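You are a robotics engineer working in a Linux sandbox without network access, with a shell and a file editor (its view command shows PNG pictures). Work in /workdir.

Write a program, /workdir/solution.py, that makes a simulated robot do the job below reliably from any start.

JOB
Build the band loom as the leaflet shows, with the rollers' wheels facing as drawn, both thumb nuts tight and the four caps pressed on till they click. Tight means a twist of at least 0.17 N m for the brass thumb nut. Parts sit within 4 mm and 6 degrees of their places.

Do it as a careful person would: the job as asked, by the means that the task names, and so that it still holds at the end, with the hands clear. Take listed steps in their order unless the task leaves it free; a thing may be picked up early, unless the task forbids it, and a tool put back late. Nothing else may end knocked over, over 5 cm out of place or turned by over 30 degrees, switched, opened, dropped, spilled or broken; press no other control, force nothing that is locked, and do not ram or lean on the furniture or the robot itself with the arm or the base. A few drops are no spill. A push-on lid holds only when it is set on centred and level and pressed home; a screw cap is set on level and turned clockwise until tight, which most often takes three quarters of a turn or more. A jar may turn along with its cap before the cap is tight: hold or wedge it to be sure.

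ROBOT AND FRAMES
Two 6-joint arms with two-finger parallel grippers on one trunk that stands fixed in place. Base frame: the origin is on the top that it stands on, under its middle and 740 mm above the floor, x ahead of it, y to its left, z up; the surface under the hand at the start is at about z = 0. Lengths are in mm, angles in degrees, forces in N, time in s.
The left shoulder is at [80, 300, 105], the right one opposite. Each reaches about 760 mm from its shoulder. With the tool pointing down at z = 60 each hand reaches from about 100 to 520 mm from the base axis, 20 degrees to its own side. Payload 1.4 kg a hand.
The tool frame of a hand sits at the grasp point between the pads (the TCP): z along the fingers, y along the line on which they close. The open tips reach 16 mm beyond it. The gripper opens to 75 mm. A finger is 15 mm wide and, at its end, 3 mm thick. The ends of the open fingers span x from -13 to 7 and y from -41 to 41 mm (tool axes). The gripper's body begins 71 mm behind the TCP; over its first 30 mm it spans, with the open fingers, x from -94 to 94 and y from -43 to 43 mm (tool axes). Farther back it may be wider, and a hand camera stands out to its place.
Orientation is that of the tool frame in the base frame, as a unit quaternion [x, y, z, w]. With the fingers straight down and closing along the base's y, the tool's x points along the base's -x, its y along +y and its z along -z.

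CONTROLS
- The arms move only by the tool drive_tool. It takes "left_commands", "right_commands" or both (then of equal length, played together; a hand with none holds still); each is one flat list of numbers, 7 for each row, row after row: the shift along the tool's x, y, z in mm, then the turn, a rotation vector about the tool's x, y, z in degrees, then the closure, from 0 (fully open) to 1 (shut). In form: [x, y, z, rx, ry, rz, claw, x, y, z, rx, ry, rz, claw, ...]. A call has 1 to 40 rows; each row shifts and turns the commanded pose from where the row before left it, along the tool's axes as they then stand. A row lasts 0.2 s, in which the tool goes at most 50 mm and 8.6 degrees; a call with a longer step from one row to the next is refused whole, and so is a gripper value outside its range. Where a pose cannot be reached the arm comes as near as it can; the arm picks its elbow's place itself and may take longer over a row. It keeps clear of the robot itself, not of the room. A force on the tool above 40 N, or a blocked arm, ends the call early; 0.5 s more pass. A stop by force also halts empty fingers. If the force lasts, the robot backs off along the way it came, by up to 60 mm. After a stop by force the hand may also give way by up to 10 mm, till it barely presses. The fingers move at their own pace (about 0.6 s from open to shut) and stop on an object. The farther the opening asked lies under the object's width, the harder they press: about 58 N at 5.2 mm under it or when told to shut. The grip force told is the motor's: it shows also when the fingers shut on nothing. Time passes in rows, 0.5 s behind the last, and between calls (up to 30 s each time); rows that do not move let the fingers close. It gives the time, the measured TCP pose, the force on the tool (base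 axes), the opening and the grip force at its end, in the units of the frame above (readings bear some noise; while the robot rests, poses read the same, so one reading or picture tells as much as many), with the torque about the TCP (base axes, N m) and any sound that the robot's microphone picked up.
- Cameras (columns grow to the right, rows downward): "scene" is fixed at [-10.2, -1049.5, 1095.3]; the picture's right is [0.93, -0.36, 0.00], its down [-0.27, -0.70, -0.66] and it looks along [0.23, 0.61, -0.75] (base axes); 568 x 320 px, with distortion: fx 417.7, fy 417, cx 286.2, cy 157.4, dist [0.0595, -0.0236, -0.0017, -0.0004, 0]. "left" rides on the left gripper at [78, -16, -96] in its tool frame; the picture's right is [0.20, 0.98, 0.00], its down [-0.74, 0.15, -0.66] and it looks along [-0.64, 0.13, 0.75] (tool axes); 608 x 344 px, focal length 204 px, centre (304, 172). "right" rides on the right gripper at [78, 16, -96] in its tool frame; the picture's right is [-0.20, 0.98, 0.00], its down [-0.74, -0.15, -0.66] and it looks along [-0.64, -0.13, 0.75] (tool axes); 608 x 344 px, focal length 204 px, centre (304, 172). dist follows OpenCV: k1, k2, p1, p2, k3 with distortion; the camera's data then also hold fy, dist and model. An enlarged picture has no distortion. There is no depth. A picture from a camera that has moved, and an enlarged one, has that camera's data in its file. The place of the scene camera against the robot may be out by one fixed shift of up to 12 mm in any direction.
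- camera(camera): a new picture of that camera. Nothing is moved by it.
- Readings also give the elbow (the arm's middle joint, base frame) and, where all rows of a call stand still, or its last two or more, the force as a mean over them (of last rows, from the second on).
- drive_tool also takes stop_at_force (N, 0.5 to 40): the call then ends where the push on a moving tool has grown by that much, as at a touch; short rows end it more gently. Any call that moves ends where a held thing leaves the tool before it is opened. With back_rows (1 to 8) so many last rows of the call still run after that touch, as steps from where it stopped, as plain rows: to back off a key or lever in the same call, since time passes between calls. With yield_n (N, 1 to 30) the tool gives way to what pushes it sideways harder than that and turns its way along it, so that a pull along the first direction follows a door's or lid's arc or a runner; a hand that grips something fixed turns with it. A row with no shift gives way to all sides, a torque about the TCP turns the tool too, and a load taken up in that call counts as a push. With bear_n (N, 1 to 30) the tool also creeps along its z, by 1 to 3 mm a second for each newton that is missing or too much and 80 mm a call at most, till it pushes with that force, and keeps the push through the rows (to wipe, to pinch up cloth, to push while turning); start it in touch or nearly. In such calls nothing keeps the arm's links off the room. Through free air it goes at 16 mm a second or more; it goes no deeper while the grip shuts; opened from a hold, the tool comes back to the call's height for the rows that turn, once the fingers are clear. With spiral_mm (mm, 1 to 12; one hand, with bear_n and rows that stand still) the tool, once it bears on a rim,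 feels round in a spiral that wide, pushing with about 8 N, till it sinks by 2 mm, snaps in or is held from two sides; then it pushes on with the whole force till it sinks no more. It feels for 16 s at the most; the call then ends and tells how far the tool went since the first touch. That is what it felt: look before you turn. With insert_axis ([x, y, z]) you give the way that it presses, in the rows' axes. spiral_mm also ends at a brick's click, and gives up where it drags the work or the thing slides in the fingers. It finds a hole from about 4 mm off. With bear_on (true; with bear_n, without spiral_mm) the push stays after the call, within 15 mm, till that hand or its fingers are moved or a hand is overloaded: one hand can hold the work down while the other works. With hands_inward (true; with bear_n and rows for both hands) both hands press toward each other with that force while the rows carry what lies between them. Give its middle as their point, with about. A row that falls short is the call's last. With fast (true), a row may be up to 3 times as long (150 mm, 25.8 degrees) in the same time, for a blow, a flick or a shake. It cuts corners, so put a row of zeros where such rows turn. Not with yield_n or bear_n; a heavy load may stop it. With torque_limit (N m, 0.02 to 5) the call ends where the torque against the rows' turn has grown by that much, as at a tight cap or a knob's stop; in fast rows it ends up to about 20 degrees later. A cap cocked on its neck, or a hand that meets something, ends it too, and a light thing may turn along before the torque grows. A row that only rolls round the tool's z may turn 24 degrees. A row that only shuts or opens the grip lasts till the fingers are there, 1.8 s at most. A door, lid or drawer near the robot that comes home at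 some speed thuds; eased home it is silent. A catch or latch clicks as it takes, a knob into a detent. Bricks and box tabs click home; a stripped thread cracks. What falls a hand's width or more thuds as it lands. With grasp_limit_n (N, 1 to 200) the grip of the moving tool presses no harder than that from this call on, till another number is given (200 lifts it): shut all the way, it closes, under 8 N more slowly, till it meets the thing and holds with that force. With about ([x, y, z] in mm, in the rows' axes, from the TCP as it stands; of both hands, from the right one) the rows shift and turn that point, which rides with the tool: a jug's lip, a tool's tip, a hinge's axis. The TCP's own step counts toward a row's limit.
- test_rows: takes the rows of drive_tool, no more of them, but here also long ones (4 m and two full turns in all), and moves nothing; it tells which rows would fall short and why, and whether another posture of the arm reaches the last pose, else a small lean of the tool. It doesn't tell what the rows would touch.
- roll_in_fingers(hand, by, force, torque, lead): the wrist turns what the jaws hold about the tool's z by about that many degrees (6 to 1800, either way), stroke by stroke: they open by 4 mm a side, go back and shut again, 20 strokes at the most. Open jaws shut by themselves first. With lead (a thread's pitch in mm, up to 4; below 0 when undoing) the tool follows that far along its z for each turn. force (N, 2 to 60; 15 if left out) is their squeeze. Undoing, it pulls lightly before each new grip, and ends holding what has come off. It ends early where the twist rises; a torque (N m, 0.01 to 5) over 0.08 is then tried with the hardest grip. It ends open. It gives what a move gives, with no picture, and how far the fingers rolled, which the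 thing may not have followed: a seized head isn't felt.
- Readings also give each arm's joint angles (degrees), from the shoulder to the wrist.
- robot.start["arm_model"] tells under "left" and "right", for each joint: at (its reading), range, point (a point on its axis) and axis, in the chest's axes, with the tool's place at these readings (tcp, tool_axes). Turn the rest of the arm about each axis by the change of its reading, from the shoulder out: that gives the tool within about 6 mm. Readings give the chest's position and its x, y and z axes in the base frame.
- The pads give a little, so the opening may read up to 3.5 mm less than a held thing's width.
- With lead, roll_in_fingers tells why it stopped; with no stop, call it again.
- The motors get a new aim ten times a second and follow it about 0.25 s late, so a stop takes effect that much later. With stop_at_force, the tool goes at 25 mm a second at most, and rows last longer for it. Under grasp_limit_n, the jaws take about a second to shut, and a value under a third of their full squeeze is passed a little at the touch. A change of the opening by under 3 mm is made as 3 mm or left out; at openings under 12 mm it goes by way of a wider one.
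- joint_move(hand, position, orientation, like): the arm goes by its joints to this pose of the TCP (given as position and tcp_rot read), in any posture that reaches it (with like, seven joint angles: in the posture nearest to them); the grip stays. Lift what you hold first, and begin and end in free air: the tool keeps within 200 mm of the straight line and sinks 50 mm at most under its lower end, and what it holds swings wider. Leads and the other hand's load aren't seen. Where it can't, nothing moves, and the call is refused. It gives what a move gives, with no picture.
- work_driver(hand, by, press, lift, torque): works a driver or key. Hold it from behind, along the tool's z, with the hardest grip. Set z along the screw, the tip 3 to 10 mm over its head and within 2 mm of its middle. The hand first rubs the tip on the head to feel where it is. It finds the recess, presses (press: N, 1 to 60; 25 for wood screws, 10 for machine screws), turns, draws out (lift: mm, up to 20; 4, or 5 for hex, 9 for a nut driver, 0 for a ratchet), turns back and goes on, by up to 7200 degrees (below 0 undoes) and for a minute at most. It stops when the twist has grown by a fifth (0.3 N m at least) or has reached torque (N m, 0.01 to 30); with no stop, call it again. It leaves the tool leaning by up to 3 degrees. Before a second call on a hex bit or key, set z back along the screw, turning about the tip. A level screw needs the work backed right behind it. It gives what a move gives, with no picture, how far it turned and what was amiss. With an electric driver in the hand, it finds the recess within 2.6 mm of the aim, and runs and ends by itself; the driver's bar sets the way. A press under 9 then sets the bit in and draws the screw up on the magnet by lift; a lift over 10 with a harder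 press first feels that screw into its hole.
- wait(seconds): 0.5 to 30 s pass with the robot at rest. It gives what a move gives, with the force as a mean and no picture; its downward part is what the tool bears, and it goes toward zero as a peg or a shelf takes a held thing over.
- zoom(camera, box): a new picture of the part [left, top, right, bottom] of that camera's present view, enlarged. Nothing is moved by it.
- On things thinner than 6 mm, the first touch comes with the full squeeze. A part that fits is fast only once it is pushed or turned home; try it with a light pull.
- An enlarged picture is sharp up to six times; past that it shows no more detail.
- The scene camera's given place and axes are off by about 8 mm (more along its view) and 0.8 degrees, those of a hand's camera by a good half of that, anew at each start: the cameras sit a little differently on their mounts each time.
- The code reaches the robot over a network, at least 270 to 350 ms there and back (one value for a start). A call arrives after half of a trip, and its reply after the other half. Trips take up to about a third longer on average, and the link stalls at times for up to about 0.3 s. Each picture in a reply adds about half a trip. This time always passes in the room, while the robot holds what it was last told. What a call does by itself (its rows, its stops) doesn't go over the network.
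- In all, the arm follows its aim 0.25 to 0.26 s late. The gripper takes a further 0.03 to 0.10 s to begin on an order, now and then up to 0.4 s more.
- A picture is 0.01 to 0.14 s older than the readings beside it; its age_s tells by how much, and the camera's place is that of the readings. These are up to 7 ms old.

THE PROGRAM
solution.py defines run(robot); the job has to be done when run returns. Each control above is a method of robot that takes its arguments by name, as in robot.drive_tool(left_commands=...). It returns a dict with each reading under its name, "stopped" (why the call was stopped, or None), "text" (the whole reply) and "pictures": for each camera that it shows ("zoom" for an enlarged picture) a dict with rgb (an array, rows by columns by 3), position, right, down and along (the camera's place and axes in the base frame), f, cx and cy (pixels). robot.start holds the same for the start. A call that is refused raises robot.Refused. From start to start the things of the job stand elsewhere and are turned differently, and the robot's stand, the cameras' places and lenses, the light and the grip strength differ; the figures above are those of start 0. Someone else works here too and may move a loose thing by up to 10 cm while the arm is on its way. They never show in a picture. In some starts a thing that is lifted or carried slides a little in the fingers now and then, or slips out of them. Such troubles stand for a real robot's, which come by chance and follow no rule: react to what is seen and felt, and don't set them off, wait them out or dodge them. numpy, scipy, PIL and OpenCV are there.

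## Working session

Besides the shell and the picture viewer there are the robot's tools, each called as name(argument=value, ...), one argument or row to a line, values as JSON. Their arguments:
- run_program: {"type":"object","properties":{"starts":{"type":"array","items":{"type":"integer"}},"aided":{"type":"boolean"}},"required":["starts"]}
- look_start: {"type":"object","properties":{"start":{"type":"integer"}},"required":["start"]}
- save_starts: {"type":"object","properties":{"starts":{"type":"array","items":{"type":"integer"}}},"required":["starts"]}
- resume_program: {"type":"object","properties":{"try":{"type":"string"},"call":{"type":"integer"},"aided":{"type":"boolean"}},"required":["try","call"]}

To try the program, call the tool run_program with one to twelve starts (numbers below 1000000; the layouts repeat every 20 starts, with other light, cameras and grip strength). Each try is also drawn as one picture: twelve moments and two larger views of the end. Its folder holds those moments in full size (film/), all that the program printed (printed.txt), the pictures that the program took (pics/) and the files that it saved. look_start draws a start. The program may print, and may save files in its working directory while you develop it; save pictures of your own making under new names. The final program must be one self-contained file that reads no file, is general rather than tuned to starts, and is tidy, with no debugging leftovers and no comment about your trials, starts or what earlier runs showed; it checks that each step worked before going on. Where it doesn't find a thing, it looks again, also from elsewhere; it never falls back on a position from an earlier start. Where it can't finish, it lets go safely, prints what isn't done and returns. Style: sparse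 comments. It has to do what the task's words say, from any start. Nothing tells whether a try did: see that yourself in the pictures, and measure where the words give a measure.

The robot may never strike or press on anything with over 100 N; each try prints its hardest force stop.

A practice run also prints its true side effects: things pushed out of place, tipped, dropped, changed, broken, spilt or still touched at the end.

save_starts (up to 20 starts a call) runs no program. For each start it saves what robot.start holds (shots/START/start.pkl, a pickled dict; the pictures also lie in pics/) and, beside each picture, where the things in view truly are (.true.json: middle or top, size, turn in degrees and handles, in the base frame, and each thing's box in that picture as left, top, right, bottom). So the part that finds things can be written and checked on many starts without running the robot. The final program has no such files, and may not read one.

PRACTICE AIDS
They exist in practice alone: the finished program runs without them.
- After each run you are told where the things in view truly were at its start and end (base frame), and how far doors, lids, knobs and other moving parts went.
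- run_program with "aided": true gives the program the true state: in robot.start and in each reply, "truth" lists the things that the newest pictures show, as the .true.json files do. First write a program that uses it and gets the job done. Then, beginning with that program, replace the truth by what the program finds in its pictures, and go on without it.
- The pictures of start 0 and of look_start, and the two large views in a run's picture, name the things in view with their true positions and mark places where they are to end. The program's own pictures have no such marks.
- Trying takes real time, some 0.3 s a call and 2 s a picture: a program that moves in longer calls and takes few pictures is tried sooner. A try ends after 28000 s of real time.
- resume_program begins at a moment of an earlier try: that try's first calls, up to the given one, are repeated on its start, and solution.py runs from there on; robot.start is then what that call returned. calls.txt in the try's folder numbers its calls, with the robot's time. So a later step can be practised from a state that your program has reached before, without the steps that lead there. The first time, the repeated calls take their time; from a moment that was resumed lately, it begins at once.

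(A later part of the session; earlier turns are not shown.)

```bash
cd /workdir; echo '{}' > dev/alt.json; cat src/h_hand.py
```

```text
class Stroke:
    """Moves a tool up and down over the pose T, and learns by how much the joints lag on the way down."""

    def __init__(self, hand, T):
        self.hand, self.T, self.asked = hand, T, 0.0
        down = self.angles(0) - self.angles(20)
        self.moving = abs(down) > 0.6
        self.lead = np.sign(down) * hand.FRICTION * self.moving

    def angles(self, height):
        q = self.hand.arm.angles(shifted(self.T, height * Z), self.hand.way)
        if self.hand.chain.margin(q) < -2:
            raise Trouble("out of reach")
        return q

    def offset(self):
        return ((self.hand.tool - self.T) @ self.hand.in_tool)[:3, 3]

    def height(self):
        return self.offset()[2]

    def miss(self):
        """How far the part's foot is off sideways, at its worst corner."""
        corners = self.hand.load.kind.shape.corners()
        here, there = (apply(T @ self.hand.in_tool, corners) for T in (self.hand.tool, self.T))
        return norm((here - there)[there[:, 2] < there[:, 2].min() + 6, :2]).max()

    def go(self, *heights):
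        commands = [self.hand.cmd]
        for height in heights:
            commands += self.hand.rows([commands[-1], self.angles(height) + self.lead], 4.5, 3)
            commands.append(commands[-1])
        self.asked = heights[-1]
        self.hand.send(commands[1:])

    def steer(self, T, gain, yaw=0.0):
        """Takes a new aim, with the part turned by this yaw."""
        self.lead += gain * (self.angles(self.asked) - self.hand.q)
        T = T @ self.hand.in_tool
        self.T = pose(T[:3, 3], rot(Z, yaw) @ T[:3, :3]) @ inv(self.hand.in_tool)
        self.lead = np.where(self.moving, self.lead, self.hand.lead_to(self.angles(self.asked)))
        log("steer", self.height(), "miss", self.miss())

    def sink(self, depth):
        """Goes down, with a light push, for as long as the part follows."""
        while True:
            before = self.height()
            self.go(max(before - 11, -depth))
            log("  sink", before, self.height(), self.miss())
            if self.asked == -depth or before - self.height() < 2.5:
                return

    def press(self, force):
        q = self.angles(0)
        q = q + force * self.hand.bearing(q)
        self.hand.send(self.hand.rows([self.hand.cmd, q], 4.5, 3) + [q])

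    def click(self, most):
        """Presses harder and harder, and eases off again, till a click is heard."""
        for force in (*range(11, most, 3), 8):
            if not self.hand.clicked:
                self.press(force)
                log("  press", force, self.hand.clicked)
        return self.hand.clicked


class Search:
    """How likely it is that a hole lies at each place round the aim, which is least sure along the line of sight."""
    PLACES = grid((-3, 3), (-3, 3), 0.4)

    def __init__(self, sight):
        along = sight * (1, 1, 0) / norm(sight[:2])
        self.chance = np.exp(-0.5 * ((self.PLACES @ along / 1.3) ** 2 + (self.PLACES @ np.cross(Z, along) / 0.7) ** 2))

    def near(self, place):
        return np.exp(-norm(self.PLACES - place) ** 2)

    def likeliest(self):
        return max([np.zeros(3), *self.PLACES], key=lambda place: self.near(place) @ self.chance)

    def failed(self, wanted, landed):
        passed = np.max([self.near(place) for place in np.linspace(wanted, landed, 5)], axis=0)
        self.chance *= (1 - 0.7 * self.near(landed)) * (1 - 0.3 * passed)


class Handler(Workshop):
    """Picks parts up, carries them and feels them into their places."""

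    def sight_part(self, hand, part, shift, turn):
        """Corrects the pose of a part that lies before the hand, unless it is hidden; marks it as lost if it isn't there."""
        kind, T, covers = part.kind, part.pose, self.things(part)
        if Obstacles(covers).cover(hand.tool @ hand.mount, kind.top(T)) > 0.7:
            return False
        view = hand.look(apply(T, kind.shape.corners() + shift * np.sign(kind.shape.corners())))
        for wide in (False, True):
            if wide:
                middle, yaws = apply(T, kind.mark) * (1, 1, 0), np.arange(-24, 25, 8)
                T = match(view, kind, pose(T[2, 3] * Z, T[:3, :3]), middle, 24, covers, yaws)[1]
                if T is None:
                    break
            fit = fit_lying(view, kind, T, shift, turn, covers)
            colour, _ = colour_match(view, kind, fit.pose, covers)
            log("part", kind.name, round(fit.score, 2), fit.count, round(colour, 2), untwist(inv(part.pose) @ view.camera @ fit.pose), show=(view, fit))
            if fit.score > 0.68 and colour > 0.4 or fit.score > 0.92 and fit.count > 40:
                part.pose = view.camera @ fit.pose
                return True
        part.lost = True
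        raise Trouble(f"the {kind.name} is not where it was")

    def sight_load(self, view, level=np.inf):
        """Measures how the held part sits in the fingers, where it may have slid.

        level says how far over a rim the part is; once inside, too little of it shows to measure it afresh."""
        hand, hidden = view.hand, view.hidden(self.things())
        if not hand.holds(hand.hold.width):
            raise Trouble(f"the {hand.load.kind.name} is not held as it should be")

        def fit_from(T, slack):
            spread = adjoint(inv(T)) @ np.diag([2.5 * slack, 0.5, 2.5 * slack, 0.7, 3 * slack, 0.7])
            return Fit(view.pictures, hand.load.kind.shape, inv(hand.mount) @ T, spread, hidden)

        fit, wide = fit_from(hand.in_tool, 0.6 if level > -4 else 0.15), fit_from(hand.in_tool, 2.5)
        margin = 0.03 + 3 / max(fit.count, 15)
        fit = wide if wide.score > fit.score + margin else fit
        if level > 15 and hand.slide():
            slid = max(wide, *(fit_from(hand.slid(drop), 0.8) for drop in (4, 8, 12)), key=lambda fit: fit.quality)
            fit = slid if slid.quality > fit.quality + 0.012 and slid.count > max(25, 0.7 * fit.count) else fit
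        guesses = [hand.slid(drop, turn) for drop in np.arange(0, 1.4 * hand.slide(), 9) for turn in (0, -15, 15)]
        for T in (inv(hand.hold.pose), *guesses):
            if fit.score < 0.9:
                slid = fit_from(T, 2)
                fit = slid if slid.score > max(fit.score + margin, 0.8) and slid.count > 15 else fit
        log("load", round(fit.score, 2), fit.count, untwist(hand.mount @ fit.pose @ inv(hand.in_tool)), show=(view, fit))
        if fit.score < (0.55 if hand.load.kind in (GREEN, RED) else 0.65):
            raise Trouble(f"the {hand.load.kind.name} is not seen in the fingers")
        hand.in_tool = hand.mount @ fit.pose

    def load_points(self, hand):
        return apply(hand.tool @ hand.in_tool, hand.load.kind.shape.corners())

    def pick(self, part, grip):
        hand, planned = grip.hand, part.pose
        part.tried.append(grip)
        self.latest = part
        self.park(self.hands[hand is self.left])
        self.travel(hand, hand.angles(backed(planned @ grip.approach, grip.stand_off)), 75)
        seen = self.sight_part(hand, part, 5, 4)
        if gap(planned, part.pose)[0] > 12 or gap(planned, part.pose)[1] > 12:
            raise Trouble(f"the {part.kind.name} lies otherwise than planned")
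        hand.sync()
        hand.line(backed(part.pose @ grip.approach, grip.stand_off - 15))
        seen |= self.sight_part(hand, part, *(2, 2) if seen else (5, 4))
        T = part.pose @ grip.approach
        hand.line(backed(T, grip.stand_off - 18), opening=grip.opening)
        hand.line(backed(T, 1.5))
        there = hand.settle(T, 0.8, 0.6) or hand.settle(T, 3.5, 3)
        log("settled", gap(hand.tool, T))
        part.lost = not seen
        if not there:
            raise Trouble(f"the fingers can't get round the {part.kind.name}")
        hand.set_opening(0)
        centred = inv(grip.pose)
        part.pose = T @ centred
        log("shut", hand.opening, untwist(inv(T) @ hand.tool))
        if not hand.holds(grip.width):
            self.let_go(hand, grip)
            raise Trouble(f"the fingers missed the {part.kind.name}")
        hand.load, hand.hold, part.lost = part, grip, False
        self.left.clicked = self.right.clicked = False
        hand.in_tool = shifted(centred, (inv(hand.tool) @ part.pose - centred)[:3, 3] * (1, 0, 1))
        hand.line(shifted(hand.tool, (40 + hand.slide()) * Z))
        self.sight_load(hand.look(self.load_points(hand)))

    def hover(self, hand, T, height):
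        """Carries the held part to above T, so high that it hits nothing should it slide down in the fingers."""
        self.travel(hand, hand.angles(shifted(T @ inv(hand.in_tool), (height + max(25, 12 + hand.slide())) * Z)))
        hand.sync()

    def let_go(self, hand, grip):
        hand.relax()
        hand.load = None
        hand.set_opening(grip.opening)
        hand.line(backed(hand.tool, grip.stand_off))

    def set_down(self, hand, T):
        """Stands the held part on the table."""
        part = hand.load
        self.hover(hand, T, 5)
        self.sight_load(hand.look(self.load_points(hand)))
        stroke = Stroke(hand, T @ inv(hand.in_tool))
        stroke.go(20, 8)
        stroke.steer(stroke.T, 0.8)
        stroke.go(-5)
        log("down", stroke.height())
        stands = hand.tool @ hand.in_tool
        part.pose = flat(*stands[:2, 3], T[2, 3], yaw_of(stands @ inv(T))) @ pose(R=T[:3, :3])
        self.let_go(hand, hand.hold)
        part.tried = []
        self.sight_part(hand, part, 3, 3)

    def aim(self, hand, goal, level=np.inf):
        """Looks at the base and the held part together; gives the tool's pose that puts the part at the goal."""
        around = apply(self.base, goal[:3, 3] * (1, 1, 0) + block((-45, 45), (-45, 45), (DECK,)))
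        view = hand.look(np.r_[self.load_points(hand), around])
        self.sight_load(view, level)
        base = self.sight_base(view)
        log("off", untwist(inv(base @ goal) @ hand.tool @ hand.in_tool))
        return base @ goal @ inv(hand.in_tool)

    def insert(self, hand, goal, step):
        """Feels the held part in. Where it lands on a rim, it is lifted and aimed at the next likeliest place."""
        self.hover(hand, self.base @ goal, step.entry)
        stroke, level, presses = Stroke(hand, self.aim(hand, goal)), step.entry, 0
        search, drift, landed = Search((stroke.T @ hand.in_tool - stroke.T @ hand.mount)[:3, 3]), np.zeros(3), np.zeros(3)
        for k in range(24):
            jammed = level < step.entry - 11
            wanted = 0.6 * landed + self.random.normal(size=3) * (0.4, 0.4, 0) if jammed else search.likeliest()
            stroke.T = shifted(stroke.T, wanted + drift)
            stroke.go(*level + np.array((18, 6) if level > step.entry - 3 else (8, 4)))
            T = shifted(self.aim(hand, goal, stroke.height() - step.entry), wanted + drift)
            stroke.steer(T, 0.8 if k < 2 else 0.5, self.random.normal() * (0.6 if jammed else np.clip(0.06 * (k - 3), 0, 0.4)))
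            if stroke.miss() > 1.5 + norm(drift) and k % 4 < 3:
                continue
            stroke.sink(step.depth)
            if 3 < stroke.height() - step.entry < hand.slide():  # it has landed early, so it hangs lower than was seen
                hand.in_tool = hand.slid(stroke.height() - step.entry)
            stroke.T = self.aim(hand, goal, min(stroke.height() - step.entry, 0))
            level, landed = min(stroke.height(), step.entry), stroke.offset() * (1, 1, 0)
            log("sunk", level, wanted, landed, drift)
            if level < -4 and step.kind not in (NUT, CAP):
                hand.in_tool = inv(hand.hold.pose)
                raise Trouble(f"the {step.kind.name} has not met the bottom")
            if level < step.inside:
                presses += 1
                if step.kind is not CAP or stroke.click(min(21 + 3 * presses, 36)):
                    return stroke
            search.failed(wanted, landed)
            drift = np.clip(0.8 * drift - 0.4 * (landed - wanted), -1, 1)
        raise Trouble(f"the {hand.load.kind.name} does not go in")

    def sight_fitted(self, hand, part, least=0.6):
        """Measures a built-in part against the base: (its pose on the base, its pose as seen)."""
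        kind = part.kind
        view = hand.look(apply(self.place_of(part), kind.shape.corners() * 1.3))
        base, hidden = self.sight_base(view), view.hidden(self.things(part))

        def fit_from(T, *spread):
            return Fit(view.pictures, kind.shape, inv(view.camera) @ base @ T, resting_spread(T, *spread), hidden)

        fit = fit_from(part.goal, 1.2, 0.01 if kind is NUT else 1, 3, 1.2)
        if fit.score < 0.9:
            cocked = [shifted(part.goal, 7 * Z) @ pose(R=rot(axis, a)) for axis, a in ((X, 0), *itertools.product((X, Y), (-18, 18)))]
            other = max((fit_from(T, 3, 2, 5, 6) for T in cocked), key=lambda fit: fit.score)
            fit = other if other.score > fit.score + 0.1 and other.count > 0.7 * fit.count else fit
        seen = view.camera @ fit.pose
        log("fitted", kind.name, fit.score, fit.count, untwist(inv(base) @ seen), show=(view, fit))
        if fit.score < least - 0.08 * (kind in (GREEN, RED)):
            part.pose, part.goal, part.lost = self.place_of(part), None, True
            raise Trouble(f"the {kind.name} is not in its place")
        return inv(base) @ seen, seen
```

```bash
cd /workdir; cat src/i_job.py
```

```text
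class Step:
    """A step of the leaflet. The part begins to go in at entry above its place, is in below inside, and is aimed depth under it."""

    def __init__(self, kind, place, entry, inside=6, depth=8):
        self.kind, self.goal, self.entry, self.inside, self.depth = kind, pose(place), entry, inside, depth
        self.part, self.done, self.tried = None, False, []


def leaflet():
    return [Step(BAR, (-66, 0, 70.7), 21, 2.5),
            *[Step(NUT, (*at, 81.5), 9.8, 8.2, 1) for at in STUDS],
            *[Step(POST, (*at, 53.3), 16.7) for at in POST_SLOTS],
            Step(GREEN, (-135, 0, 65.3), 49, 4), Step(RED, (135, 0, 65.3), 49, 4),
            *[Step(CAP, (*at, 100.1), 8.7, 5.6, 2) for at in POST_SLOTS],
            Step(COMB, (*COMB_SLOT, 45.6), 17.4), Step(PACK, (*CARD_SLOT, 35.6), 17.4)]


class Builder(Handler):
    """Works through the leaflet and puts right what goes wrong on the way."""
    TIGHT = 0.5  # N m as read; about 0.1 of that is the wrist's own friction

    def __init__(self, robot):
        super().__init__(robot)
        self.steps, self.step, self.latest = leaflet(), None, None

    def turn(self, hand, T, axis, first, last, **options):
        """Swings the tool clockwise about an upright axis; it is at T where the angle is zero."""
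        angles = np.linspace(first, last, 1 + int(np.ceil(abs(last - first) / 7)))[1:]
        hand.follow([hand.angles(flat(*axis, -a) @ pose(-axis) @ T) for a in angles], turn=7.8, **options)

    def screw_stroke(self, hand, T, axis, span, seating):
        """One stroke on the held nut: (how far it turned, whether it is tight). The push keeps the base from turning along."""
        turned = 0
        if not seating:
            try:
                self.turn(hand, T, axis, 0, span, push=3, torque_limit=0.35)
                return span, False
            except Stopped:
                log("stop")
                return np.clip(wrap(yaw_of(T @ inv(hand.tool)) - span / 2) + span / 2, 0, span), False
        while turned < span:
            turned += 10
            self.turn(hand, T, axis, turned - 10, turned, push=13)
            log("  twist", turned, hand.torque, (hand.cmd - hand.q)[5])
            if hand.torque[2] > self.TIGHT and (hand.cmd - hand.q)[5] * hand.side < -2.2:
                return turned, True
        return turned, False

    def start_nut(self, step, stroke, span):
        """Gives the nut that the hand has put on its stud its first turn, and leaves it there."""
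        hand, part = stroke.hand, step.part
        part.goal = shifted(step.goal, stroke.height() * Z)
        self.screw_stroke(hand, shifted(stroke.T, stroke.height() * Z), (stroke.T @ hand.in_tool)[:3, 3], span, False)
        self.let_go(hand, hand.hold)

    def screw(self, step):
        """Turns the nut down its stud till it is tight."""
        part, heights, turned = step.part, [], np.inf
        grip, span, yaw = Planner(self, part, step).turning_grip(self.hands)
        log("turning", grip.hand.name, 180 - tilt_of(grip.pose), span, yaw)
        if span < 30:
            raise Trouble("the nut is out of reach")
        hand, T = grip.hand, flat(*self.place_of(part)[:3, 3], yaw) @ grip.pose
        self.park(self.hands[hand is self.left])
        self.travel(hand, hand.angles(backed(T, grip.stand_off)), 44)
        self.sight_fitted(hand, part)
        hand.line(shifted(flat(*self.place_of(part)[:3, 3], yaw) @ grip.pose, 5 * Z))
        for _ in range(4500 // span):
            hand.sync()
            measured, seen = self.sight_fitted(hand, part)
            heights.append(measured[2, 3] - step.goal[2, 3])
            if norm((measured - step.goal)[:2, 3]) > 3 or len(heights) * span > 900 and heights[-1] > 5.6:
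                part.pose, part.goal = seen, None
                raise Trouble("the nut has not taken the thread")
            part.goal, axis = shifted(step.goal, heights[-1] * Z), seen[:3, 3]
            T = flat(*axis, yaw) @ grip.pose
            hand.settle(T, 1.2, 1.0, 3)
            hand.set_opening(0)
            if not hand.holds(25):
                raise Trouble("the fingers missed the nut")
            turned, tight = self.screw_stroke(hand, T, axis, span, heights[-1] < (1.8 if turned < span else span / 360 + 0.2))
            if tight:
                return self.let_go(hand, grip)
            hand.relax()
            hand.set_opening(44)
            self.turn(hand, shifted(T, 5 * Z), axis, turned, 0)
        raise Trouble("the nut does not get tight")

    def planner(self, part, step, coming=()):
        """The robot's test of a reach near its body counts the other arm where it stands, so the arms are parked first."""
        for hand in self.hands if part.pose[0, 3] < 230 else ():
            self.park(hand)
        return Planner(self, part, step, coming)

    def fetch(self, step):
        """Takes a part for this step in a grip that can build it in, if need be by way of the table."""
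        for _ in range(4):
            loose = [p for p in self.parts if p.kind is step.kind and p.goal is None and not p.lost]
            loose.sort(key=lambda p: (p is not step.part, apply(inv(self.base), p.pose[:3, 3])[0]))
            for part in loose:
                planner = self.planner(part, step)
                grip, T, final = planner.choose(planner.grips(part.pose))
                if grip:
                    break
            else:
                for part in loose:
                    part.lost = True
                raise Trouble(f"no {step.kind.name} is within reach")
            step.part, goal = part, inv(self.base) @ T
            self.pick(part, grip)
            if final:
                return grip.hand, goal, planner
            self.set_down(grip.hand, T)
        raise Trouble(f"no good grip on the {step.kind.name}")

    def make_room(self):
        """Moves those caps to a free spot that the posts and rollers would wall in."""
        for part in [p for p in self.parts if p.kind is CAP and not p.lost]:
            step = max((s for s in self.steps if s.kind is CAP), key=lambda s: gap(self.base @ s.goal, part.pose)[0])
            later = self.planner(part, step, [(s.kind.shape, self.base @ s.goal) for s in self.steps
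                                              if s.kind in (POST, GREEN, RED, CAP) and s is not step])
            merit = max([grip.merit for grip in later.grips(part.pose) if not grip.askew], default=-np.inf)
            grips = Planner(self, part, step).grips(part.pose) if merit < -6 else []
            log("room", part.pose[:3, 3], merit, grips and grips[0].merit)
            if grips and grips[0].merit > merit + 3:
                grip, T, _ = later.choose(grips, False)
                if grip:
                    self.pick(part, grip)
                    self.set_down(grip.hand, T)

    def put_in(self, step):
        hand, goal, planner = self.fetch(step)
        step.tried.append((hand, self.base @ goal @ hand.hold.pose))
        part, stroke = step.part, self.insert(hand, goal, step)
        if step.kind is NUT:
            tilt = 8 * round(np.degrees(np.arcsin(hand.hold.pose[2, 0])) / 8)
            return self.start_nut(step, stroke, planner.sweep(hand, tilt, planner.rise)[0])
        part.goal = goal
        self.let_go(hand, hand.hold)
        if not self.sits(hand, step, 0.8):
            part.lost = True
            raise Trouble(f"the {part.kind.name} does not seem to sit right")

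    def sits(self, hand, step, least):
        """Whether the step's part is seen to sit as it should; if not, it counts as loose again."""
        part, goal = step.part, step.part.goal
        measured, seen = self.sight_fitted(hand, part, least)
        if step.kind is CAP:
            right = any(hand.clicked for hand in self.hands)
        elif step.kind is NUT:
            right = norm((measured - goal)[:2, 3]) < 3
        else:
            right = norm((measured - goal)[:2, 3]) < 3 and (measured - goal)[2, 3] < 3 and gap(measured, goal)[1] < 4.5
        if not right:
            part.pose, part.goal = seen, None
        return right

    def work(self, step):
        if step.kind is POST and not any(s.done for s in self.steps if s.kind is POST):
            self.make_room()
        if not step.part or step.part.goal is None:
            self.put_in(step)
        if step.kind is NUT:
            self.screw(step)
        step.done = True

    def nearest_hands(self, part):
        """Gives one hand after the other, the nearer first, with the other one out of the way."""
        for hand in sorted(self.hands, key=lambda hand: -hand.side * (part.pose[1, 3] + 40)):
            self.park(self.hands[hand is self.left])
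            yield hand

    def found_in_place(self, step):
        """Whether the step's lost part has ended up at its place, be it right or askew."""
        part, place, hand = step.part, self.base @ step.goal, next(self.nearest_hands(step.part))
        if norm((place - part.pose)[:2, 3]) > 40:
            return False
        self.go_see(hand, part.kind.top(place))
        part.goal, part.lost = step.goal, False
        with contextlib.suppress(Trouble):
            self.sits(hand, step, 0.72)
        return not part.lost

    def find(self, part):
        """Looks for a lost part, first round the place where it was last known."""
        centre = part.pose[:3, 3] * (1, 1, 0)
        for radius in (120, 240, 900):
            cells = np.r_[TABLE, centre + grid((-100, 100), (-100, 100), 25, 10)]
            cells = cells[norm((cells - centre)[:, :2]) < radius]
            for hand in self.nearest_hands(part):
                views, cells = self.survey(hand, cells, 4)
                found = self.detect(part.kind, views, part.kind.rests) or self.comb_through(part.kind, views, centre, min(radius, 300))
                if found:
                    part.pose = self.inspect(hand, part.kind, found[0]) if len(part.kind.rests) > 1 else found[0]
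                    part.lost = False
                    return self.fence()
        raise Trouble(f"the {part.kind.name} is lost")

    def free_hand(self, hand):
        """Draws a hand clear. It keeps hold only of a part that is still loose."""
        part = hand.load
        if part and part.kind is CAP and hand.clicked:
            part.goal = self.step.goal
        if part and part.goal is None and not hand.holds(hand.hold.width):
            part.pose, part.lost, hand.load = hand.tool @ hand.in_tool, True, None
        hand.relax()
        if hand.load and part.goal is None:
            hand.line(shifted(hand.tool, np.clip(135 - self.load_points(hand)[:, 2].min(), 10, 60) * Z))
        elif hand.tool[2, 3] < 150 and abs(hand.q - PARKED).max() > 3:
            hand.load = None
            hand.set_opening(min(75, hand.opening + 16) if hand.claw == 1 else hand.opening)
            hand.line(backed(hand.tool, 30))

    def put_away(self, hand):
        """Sets the held part down on a free spot; by feel if it can't be seen how it sits in the fingers."""
        part = hand.load
        planner = Planner(self, part, self.step)
        with contextlib.suppress(Trouble):
            self.sight_load(hand.look(self.load_points(hand)))
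            grip = Grip(hand, part.kind, inv(hand.in_tool), hand.hold.width)
            for T in itertools.chain(*planner.stations()):
                place = planner.direct([grip], T, False)[2]
                if place is not None:
                    return self.set_down(hand, place)
        self.free_hand(hand)
        if hand.load:
            spot = min(planner.free_spots(), key=lambda spot: norm(spot - hand.chain.foot))
            T = flat(*spot[:2], 18, yaw_of(hand.tool) - 180) @ pose(R=DOWN)
            self.travel(hand, hand.angles(shifted(T, 110 * Z)))
            with contextlib.suppress(Stopped):
                hand.line(T, stop_at_force=14)
            part.pose, part.lost = hand.tool @ hand.in_tool, True
            self.let_go(hand, hand.hold)

    def recover(self, trouble):
        """Frees both hands and finds what has gone astray."""
        for hand in self.hands:
            self.free_hand(hand)
        if isinstance(trouble, BaseMoved):
            hand = self.left if self.left.load else self.right
            self.park(self.hands[hand is self.left])
            self.find_base(hand)
        for hand in self.hands:
            if hand.load:
                self.put_away(hand)
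        for part in [p for p in self.parts if p.lost and (p.kind is self.step.kind or p is self.latest)]:
            if not (part is self.step.part and self.found_in_place(self.step)):
                self.find(part)

    def finish(self):
        """Lets go of everything and takes the hands away."""
        for hand in self.hands:
            with contextlib.suppress(Trouble, ValueError):
                self.free_hand(hand)
                if hand.load:
                    self.put_away(hand)
            for q in (PARKED, PARKED, STOWED):
                with contextlib.suppress(Trouble):
                    self.park(hand, q)

    def build(self):
        for step in [step for step in self.steps if not step.done]:
            self.step, trouble = step, None
            for _ in range(14):
                try:
                    if trouble:
                        print(f"Trying the {step.kind.name} again: {trouble}")
                        self.recover(trouble)
                    self.work(step)
                    log("DONE", step.kind.name)
                    log("checkpoint", self, self.steps)
                    break
                except (Trouble, ValueError) as error:
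                    log("TROUBLE", error)
                    log("checkpoint", self, self.steps)
                    trouble = error
            else:
                raise trouble


def run(robot):
    builder = Builder(robot)
    try:
        builder.start_up()
        log("checkpoint", builder, builder.steps)
        builder.build()
    except Exception as trouble:
        print("Stopped:", trouble)
    builder.finish()
    missing = [step.kind.name for step in builder.steps if not step.done]
    print("Not done: " + ", ".join(missing) if missing else "The loom is built.")
```

```bash
cd /workdir; cat src/f_shop.py
```

```text
PARKED = np.array([-45, -18, 98, 72, 90, 0.0])
STOWED = np.array([-45, -18, 98, 72, 90, -105.0])  # the cameras face the work
TABLE = grid((90, 610), (-660, 290), 25, 10)
MAST, RAILS, CRADLES = mast_shape(), rails_shape(), cradles_shape()
RACK_LAYOUT = [(POST, pose((x, y, 54))) for x, y in RACK_POSTS] + [(PACK, pose((-35, 61, 37))), (COMB, pose((49, 71, 47)))]
STOCK = {BAR: 1, NUT: 2, POST: 4, GREEN: 1, RED: 1, CAP: 4, COMB: 1, PACK: 1}


def wall_shape(x, y, lean):
    """Leaflets that lean back from this line."""
    return Shape().solid([(x + lean * z + back, side, z) for back in (0, 400) for side in y for z in (0, 330)])


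class Part:
    """A loose part; goal is its place in the base's frame once it has been built in."""

    def __init__(self, kind, T):
        self.kind, self.pose, self.goal, self.lost, self.tried = kind, T, None, False, []


class Workshop:
    """The two arms and what is known of the table."""

    def __init__(self, robot):
        self.hands = self.left, self.right = Hand(robot, "left"), Hand(robot, "right")
        self.random = np.random.default_rng(1)
        self.calibration = self.rack = self.board = None
        self.mast, self.room, self.parts, self.views = np.eye(4), np.zeros((0, 3)), [], []
        self.unknown = [wall_shape(420, (-900, 900), 0.3), Shape().solid(block((100, 700), (-900, 900), (0, 125))),
                        Shape().solid(block((100, 700), (330, 900), (0, 170)))]
        self.outlooks = {hand: self.sample_outlooks(hand) for hand in self.hands}

    @property
    def base(self):
        return self.calibration.base

    def sample_outlooks(self, hand):
        """High places for the hand to look from, with the camera's pose at each."""
        found = []
        for q in self.random.uniform((-65, -25, 40, 25, 45, -105), (70, 50, 140, 85, 135, 105), (16000, 6)):
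            T = hand.chain.fk(q)
            if 170 < T[2, 3] < 270 and 130 < T[0, 3] < 450 and T[2, 2] < -0.68 and (T @ hand.mount)[2, 2] < -0.6:
                found.append((q, T))
        return found

    def place_of(self, part):
        return part.pose if part.goal is None else self.base @ part.goal

    def built(self):
        return [part for part in self.parts if part.goal is not None]

    def things(self, *but):
        """Shapes and poses of all that is known to lie on the table."""
        things = [(BASE, self.base)] if self.calibration and BASE not in but else []
        for T, shapes in ((self.rack, (RACK.shape, RAILS)), (self.board, (BOARD.shape, CRADLES))):
            things += [(shape, T) for shape in shapes if T is not None]
        but += (self.left.load, self.right.load)
        return things + [(part.kind.shape, self.place_of(part)) for part in self.parts if part not in but and not part.lost]

    def fence(self):
        """Leaflets and other kits stand all round the loom's things, so only the room where these have lain counts as free."""
        corners = self.room = np.concatenate([apply(T, shape.corners()) for shape, T in self.things()] + [self.room])
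        corners = np.r_[corners, corners[:8] + 40 * X]
        right, left = corners[:, 1].min(), corners[:, 1].max()
        self.unknown = [Shape().solid(block((100, 700), (left + near, 1000), (0, high))) for near, high in ((15, 50), (150, 170))]
        leaning = [(x, right - 45 - 0.6 * z - back, z) for x, back, z in block((400, 800), (0, 400), (0, 330))]
        self.unknown.append(Shape().solid(leaning))
        for y in np.arange(-900, 900, 100):
            near = abs(corners[:, 1] - np.clip(y + 50, right, left)) < 170
            self.unknown.append(wall_shape(corners[near, 0].max(initial=420) + 8, (y, y + 100), 0.62))

    def obstacles(self, hand, but=None, parked=False, coming=()):
        other = self.hands[hand is self.left]
        q = PARKED if parked else other.q
        joints, arm, cube = apply(other.arm.foot, other.chain.frames(q)[0]), Shape(), block(*[(-50, 50)] * 3)
        for a, b in zip(joints[:4], joints[1:5]):
            arm.solid(np.r_[a + cube, b + cube])
        arm.solid(apply(other.arm.tool(q), gripper_points(75)))
        return Obstacles(self.things(but) + [(MAST, self.mast), *coming] + [(shape, np.eye(4)) for shape in (arm, *self.unknown)])

    def travel(self, hand, q, opening=None):
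        points = gripper_points(round(max(hand.opening, opening or 0)))
        if hand.load:
            corners = apply(hand.in_tool, hand.load.kind.shape.corners())
            points = np.r_[points, corners, corners - hand.slide() * hand.tool[2, :3]]
        hand.sync()
        hand.follow(self.obstacles(hand).route(hand, hand.q, q, points)[1:], opening=opening)

    def park(self, hand, q=PARKED):
        if abs(hand.q - q).max() > 3:
            self.travel(hand, q)

    def seen(self, camera, points, reach):
        """Which points a camera at this pose sees steeply from above, clear of the fingers."""
        P = apply(inv(camera), points)
        u, v = (P[:, :2] / np.maximum(P[:, 2:], 1) * FOCAL).T
        free = (abs(u) < 285) & (abs(v) < 155) & ((v < -45) | (abs(u) > 175 + 0.5 * v))
        return free & (norm(P) < reach) & (camera[2, 3] - points[:, 2] > 0.6 * norm(P))

    def go_look(self, hand, merit):
        """Goes to the outlook of the highest merit that can be reached."""
        obstacles, cameras = self.obstacles(hand), [hand.arm.foot @ T @ hand.mount for _, T in self.outlooks[hand]]
        ranks = [merit(q, camera) - 0.0005 * abs(q - hand.q).max() for (q, _), camera in zip(self.outlooks[hand], cameras)]
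        for k in np.argsort(ranks)[::-1]:
            q = self.outlooks[hand][k][0]
            if ranks[k] <= 0:
                break
            if obstacles.clearance(hand, q, gripper_points(75)) > 20:
                try:
                    self.travel(hand, q, None if hand.load else 75)
                except Trouble:
                    continue
                del self.outlooks[hand][k]
                return True
        return False

    def go_see(self, hand, points):
        """Goes to the outlook from which these points show largest and least hidden."""
        things, middle = Obstacles(self.things()), points.mean(0)

        def merit(q, camera):
            if not self.seen(camera, points, 420).all():
                return 0
            ray = camera[:3, 3] - middle
            across = np.linalg.svd(np.cross(points - middle, ray / norm(ray)), compute_uv=False)
            size = 150 * np.sqrt(across[0] * across[1]) / np.linalg.norm(points - middle) / norm(ray)
            return size * (1.1 - things.cover(camera, points))

        self.go_look(hand, merit)

    def fit_base(self, view, T, shift, turn, tip=0.5):
        """Fits the base, with the posts that stand in it, starting from the pose T."""
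        hand, loom, covers = view.hand, Shape(rounding=0.2).add(BASE, np.eye(4)), self.things(BASE, *self.built())
        for part in self.built():
            if part.kind is POST:
                loom.add(part.kind.shape, part.goal)
            else:
                covers.append((part.kind.shape, T @ part.goal))
        if hand.load:
            covers.append((hand.load.kind.shape, hand.tool @ hand.in_tool))
        return Fit(view.pictures, loom, inv(view.camera) @ T, np.diag([shift, shift, 6 * tip, tip, tip, turn]), view.hidden(covers))

    def find_base(self, hand):
        """Looks from one place after another till the base is found."""
        area, places = grid((200, 440), (-330, 120), 30, DECK), grid((150, 500), (-340, 130), 8)
        for _ in range(6):
            self.go_look(hand, lambda q, camera: self.seen(camera, area, 430).mean())
            view = hand.look()
            picture, camera, tip = view.pictures[0], view.camera, 0.7 if self.calibration else 2.5
            found = picture.sweep(camera, BASE, np.eye(4), places, np.arange(0, 360, 4), 4, view.blind(picture))
            fits = [self.fit_base(view, flat(*place, yaw + turn), 9, 3, tip)
                    for _, place, yaw in peaks(found, 14, 5) for turn in (0, 180)]
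            best = max(fits, key=lambda fit: fit.score * (fit.count > 200))
            best = self.fit_base(view, camera @ best.pose, 4, 1, 0.8)
            log("base", hand.name, round(best.score, 2), best.count, [round(f.score, 2) for f in fits])
            if best.score > 0.78 and best.count > 200:
                T = camera @ best.pose
                T = flat(*T[:2, 3], 0, yaw_of(T))
                if self.calibration:
                    self.calibration.base = T
                else:
                    self.calibration = Calibration([h.arm for h in self.hands], T)
                    self.calibration.add(hand.arm, view.q, view.way, hand.mount @ best.pose, best.cov)
                return
        raise BaseMoved("the loom's base was not found")

    def sight_base(self, view):
        """Gives the base's pose as this view shows it, and follows the base, which slides easily."""
        for shift, turn, least in ((4, 1.2, 0.8), (14, 5, 0.8), (2, 0.6, 0.62)):
            fit = self.fit_base(view, self.base, shift, turn)
            log("sight", view.hand.name, round(fit.score, 2), fit.count, untwist(inv(self.base) @ view.camera @ fit.pose), show=(view, fit))
            if fit.score > least and fit.count > 60:
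                seen = view.camera @ fit.pose
                self.calibration.base = flat(*seen[:2, 3], 0, yaw_of(seen))
                return seen
        raise BaseMoved("the base is not where it was")

    def calibrate(self, hand):
        """Looks at the base from where its seen place is least certain, till it is certain."""
        outline = apply(self.base, grid((-170, 170), (-60, 60), 30, DECK))
        views = []

        def merit(q, camera):
            share = self.seen(camera, outline, 380).mean()
            return share and share > 0.5 and share * np.trace(self.calibration.doubt(hand.arm, q, 0)[:3, :3]) ** 0.5

        while len(views) < 12 and sum(v[0] is hand.arm for v in self.calibration.views) < 7:
            if not self.go_look(hand, merit):
                break
            view = hand.look()
            spread = np.linalg.cholesky(self.calibration.doubt(hand.arm, view.q, view.way) + np.diag([1, 1, 1, .1, .1, .1]))
            fit = Fit(view.pictures, BASE, inv(view.camera) @ self.base, 1.3 * spread, view.hidden())
            log("calib", hand.name, round(fit.score, 2), fit.count, untwist(inv(self.base) @ view.camera @ fit.pose))
            if fit.score > 0.7 and fit.count > 140:
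                self.calibration.add(hand.arm, view.q, view.way, hand.mount @ fit.pose, fit.cov)
            views.append(view)
        return views

    def survey(self, hand, cells, limit=6):
        """Looks till these cells of the table have been seen."""
        views = []
        while len(cells) and len(views) < limit:
            if not self.go_look(hand, lambda q, camera: self.seen(camera, cells, 440).sum() / 100):
                break
            views.append(hand.look())
            cells = cells[~self.seen(views[-1].camera, cells, 460)]
        return views, cells

    def balance(self, hand, views):
        """Sets a camera's white from the base's wood and the brightness of its pictures."""
        wood, colours = apply(self.base, np.r_[grid((-35, 55), (20, 55), 10, DECK), grid((90, 160), (-25, 25), 10, DECK)]), []
        for view in views:
            picture, P = view.pictures[-1], apply(inv(view.camera), wood)
            pixels = picture.project(P)
            colours += list(picture.sample(pixels[None])[0][picture.inside(pixels) & ~view.hidden()(P)])
        level = 0.95 * np.median([np.percentile(view.pictures[-1].rgb[..., 1], 85) for view in views])
        hand.white = (level * np.median([c / max(c[1], 1) for c in colours], axis=0) / (1.15, 1, 0.75)).astype("f")

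    def place_trays(self):
        """Tells the rack, with its upright parts, from the rollers' board."""
        trays, loaded = find_trays(self.views), Shape(rounding=0.2).add(RACK.shape, np.eye(4)).add(RAILS, np.eye(4))
        for kind, T in RACK_LAYOUT:
            loaded.add(kind.shape, T)
        loaded.edges = loaded.edges[::2]
        near = [[view for view in self.views if norm((view.camera - T)[:2, 3]) < 420] for T in trays]
        fits = []
        for (k, T), turn in itertools.product(enumerate(trays), (0, 180)):
            score, T = fit_in_views(near[k], loaded, T @ flat(0, 0, 0, turn), 6, 2)
            yes, all_ = colour_votes(near[k], PACK.tone, apply(T @ dict(RACK_LAYOUT)[PACK], block((-15, 0, 15), (0,), (10, 25))))
            fits.append((score + 0.3 * yes.sum() / (1 + all_.sum()), T, k))
        log("racks", [round(fit[0], 2) for fit in fits])
        score, rack, k = max(fits, key=lambda fit: fit[0], default=(0, None, 0))
        if score < 0.65 or len(trays) < 2:
            return False
        self.rack, self.board = rack, fit_in_views(near[1 - k], BOARD.shape, trays[1 - k], 6, 2)[1]
        self.parts = [Part(kind, rack @ T) for kind, T in RACK_LAYOUT]
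        return True

    def floor(self, places):
        """The height of the table, tray or base under these places."""
        levels = ((self.base, (172, 66), DECK), (self.rack, (85, 145), TRAY_FLOOR), (self.board, (80, 145), TRAY_FLOOR))
        return np.max([height * (abs(apply(inv(T), places)[..., :2]) < size).all(-1) for T, size, height in levels], axis=0)

    def detect(self, kind, views, rests):
        """Poses at which these views show parts of this kind that are not known yet, the surest first."""
        found, known = [], [self.place_of(p)[:3, 3] for p in self.parts if p.kind is kind and not p.lost]
        limit = apply(self.rack, block((-85, 85), (-145, 145), (0,)))[:, 1].max() + 15
        for view, rest in itertools.product(views, rests):
            height = apply(rest, kind.mark)[2]
            for spot in spots(view, kind, height + 4):
                floor = self.floor(spot) + (4.3 if kind in (GREEN, RED) and self.floor(spot) == TRAY_FLOOR else 0)
                eye = view.camera[:3, 3]
                spot = eye + (spot - eye) * (floor + height - eye[2]) / (spot[2] - eye[2])
                if not (40 < spot[0] < 720 and -800 < spot[1] < limit) or sum(norm(spot - f[2]) < 12 for f in found) > 3:
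                    continue
                score, T = match(view, kind, rest, spot * (1, 1, 0) + Z * floor, 7, (), kind.yaws)
                score -= 0.08 * (rest is not kind.rests[0])
                if score > 0.3 and all(norm(T[:3, 3] - other) > 18 for other in known):
                    found.append((score, T[:3, 3], spot, T))
        merged = []
        for _, place, _, T in peaks(found, 20, 12):
            scores = sorted([f[0] for f in found if norm(f[1] - place) < 14] + [0.3, 0.3])[::-1]
            merged.append((0.6 * scores[0] + 0.25 * scores[1] + 0.15 * scores[2], place, T))
        log("detect", kind.name, [(round(float(s), 2), p.round()) for s, p, _ in peaks(merged, 20, 6)])
        return [T for score, _, T in peaks(merged, 20, 12) if score > 0.45]

    def comb_through(self, kind, views, centre, radius):
        """Tries every place round a centre that shows the kind's colour; this also finds what leans or lies against its like."""
        places, found = grid(centre[0] + radius * np.array([-1, 1]), centre[1] + radius * np.array([-1, 1]), 4), []
        places[:, 2] = self.floor(places)
        for other in self.parts:
            places = places[norm((places - self.place_of(other)[:3, 3])[:, :2]) > 20 * (other.kind is kind and not other.lost)]
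        for view, rest in itertools.product(views, kind.rests):
            picture, mark = view.pictures[-1], apply(rest, kind.mark)
            here, centred = places[colour_votes([view], kind.tone, places + mark * Z)[0] > 0], shifted(rest, -mark * (1, 1, 0))
            hits = picture.sweep(view.camera, kind.shape, centred, here, kind.yaws, 2, view.blind(picture)) if len(here) else []
            for _, spot, yaw in peaks(hits, 15, 3):
                T = flat(*spot, yaw) @ centred
                fit = Fit(view.pictures, kind.shape, inv(view.camera) @ T, resting_spread(T, 4, 6, 4, 7), view.hidden(self.things()))
                colour, share = colour_match(view, kind, fit.pose, self.things())
                found.append((fit.score * colour * min(1, share / 0.6, fit.count / 30), view.camera @ fit.pose))
        log("comb", kind.name, [(round(float(s), 2), T[:3, 3].round(), round(tilt_of(T))) for s, T in sorted(found, key=lambda v: -v[0])[:4]])
        return [T for score, T in sorted(found, key=lambda v: -v[0]) if score > (0.5 if kind.plain else 0.75)]

    def inspect(self, hand, kind, T):
        """Takes a close look at a part found at about T, to tell how it rests."""
        self.go_see(hand, kind.top(T))
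        view, place = hand.look(apply(T, 1.6 * kind.shape.corners())), apply(T, kind.mark) * (1, 1, 0)
        found = [match(view, kind, rest, place + self.floor(place) * Z, 6, self.things(), kind.yaws) for rest in kind.rests]
        log("inspect", [round(float(score), 2) for score, _ in found])
        score, best = max(found, key=lambda v: v[0] + 0.05 * (v is found[0]))
        return best if score > 0.55 else T

    def take_stock(self):
        for kind, count in STOCK.items():
            count -= sum(part.kind is kind for part in self.parts)
            if count > 0:
                self.parts += [Part(kind, T) for T in self.detect(kind, self.views, kind.rests[:1])[:count]]
        return len(self.parts) == sum(STOCK.values())

    def place_mast(self):
        """Finds the robot's trunk among the places that the arms measure."""
        spread = np.diag([14, 14, 2, 0.3, 0.3, 0.01])
        fits = [(Fit(view.pictures, MAST, inv(view.camera), spread, view.hidden()), view) for view in self.views]
        fit, view = max(fits, key=lambda v: v[0].count * (v[0].score > 0.9))
        if fit.score > 0.9 and fit.count > 16:
            self.mast = flat(*(view.camera @ fit.pose)[:2, 3], 0, 0)

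    def look_round(self, hand, views):
        """Looks at what these views have left unseen of the hand's side of the table."""
        cells = TABLE[(TABLE[:, 1] + 40) * hand.side > -30]
        for view in views:
            cells = cells[~self.seen(view.camera, cells, 440)]
        self.views += views + self.survey(hand, cells)[0]
        self.park(hand)

    def start_up(self):
        for hand in self.hands:
            self.park(hand)
            for _ in range(4):
                if hand.fit_mount():
                    break
                self.go_look(hand, lambda q, camera: 1 + self.random.random())
            self.park(hand)
        self.find_base(self.right)
        for hand in (self.right, self.left):
            views = self.calibrate(hand)
            self.balance(hand, views)
            self.look_round(hand, views)
        for _ in range(2):
            if (self.rack is not None or self.place_trays()) and self.take_stock():
                break
            for hand in self.hands:
                self.look_round(hand, [])
        if self.rack is None and not self.place_trays():
            raise Trouble("the parts rack and board were not found")
        self.take_stock()
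        self.face_board()
        self.place_mast()
        self.fence()
        for kind, count in STOCK.items():
            for _ in range(count - sum(part.kind is kind for part in self.parts)):
                self.parts.append(Part(kind, self.board))
                self.parts[-1].lost = True

    def face_board(self):
        """Turns the board's pose so that its cradles lie at the rollers' end."""
        rollers = [apply(inv(self.board), part.pose[:3, 3])[1] for part in self.parts if part.kind in (GREEN, RED)]
        self.board = self.board @ flat(0, 0, 0, 180 * (sum(rollers) > 0))
```

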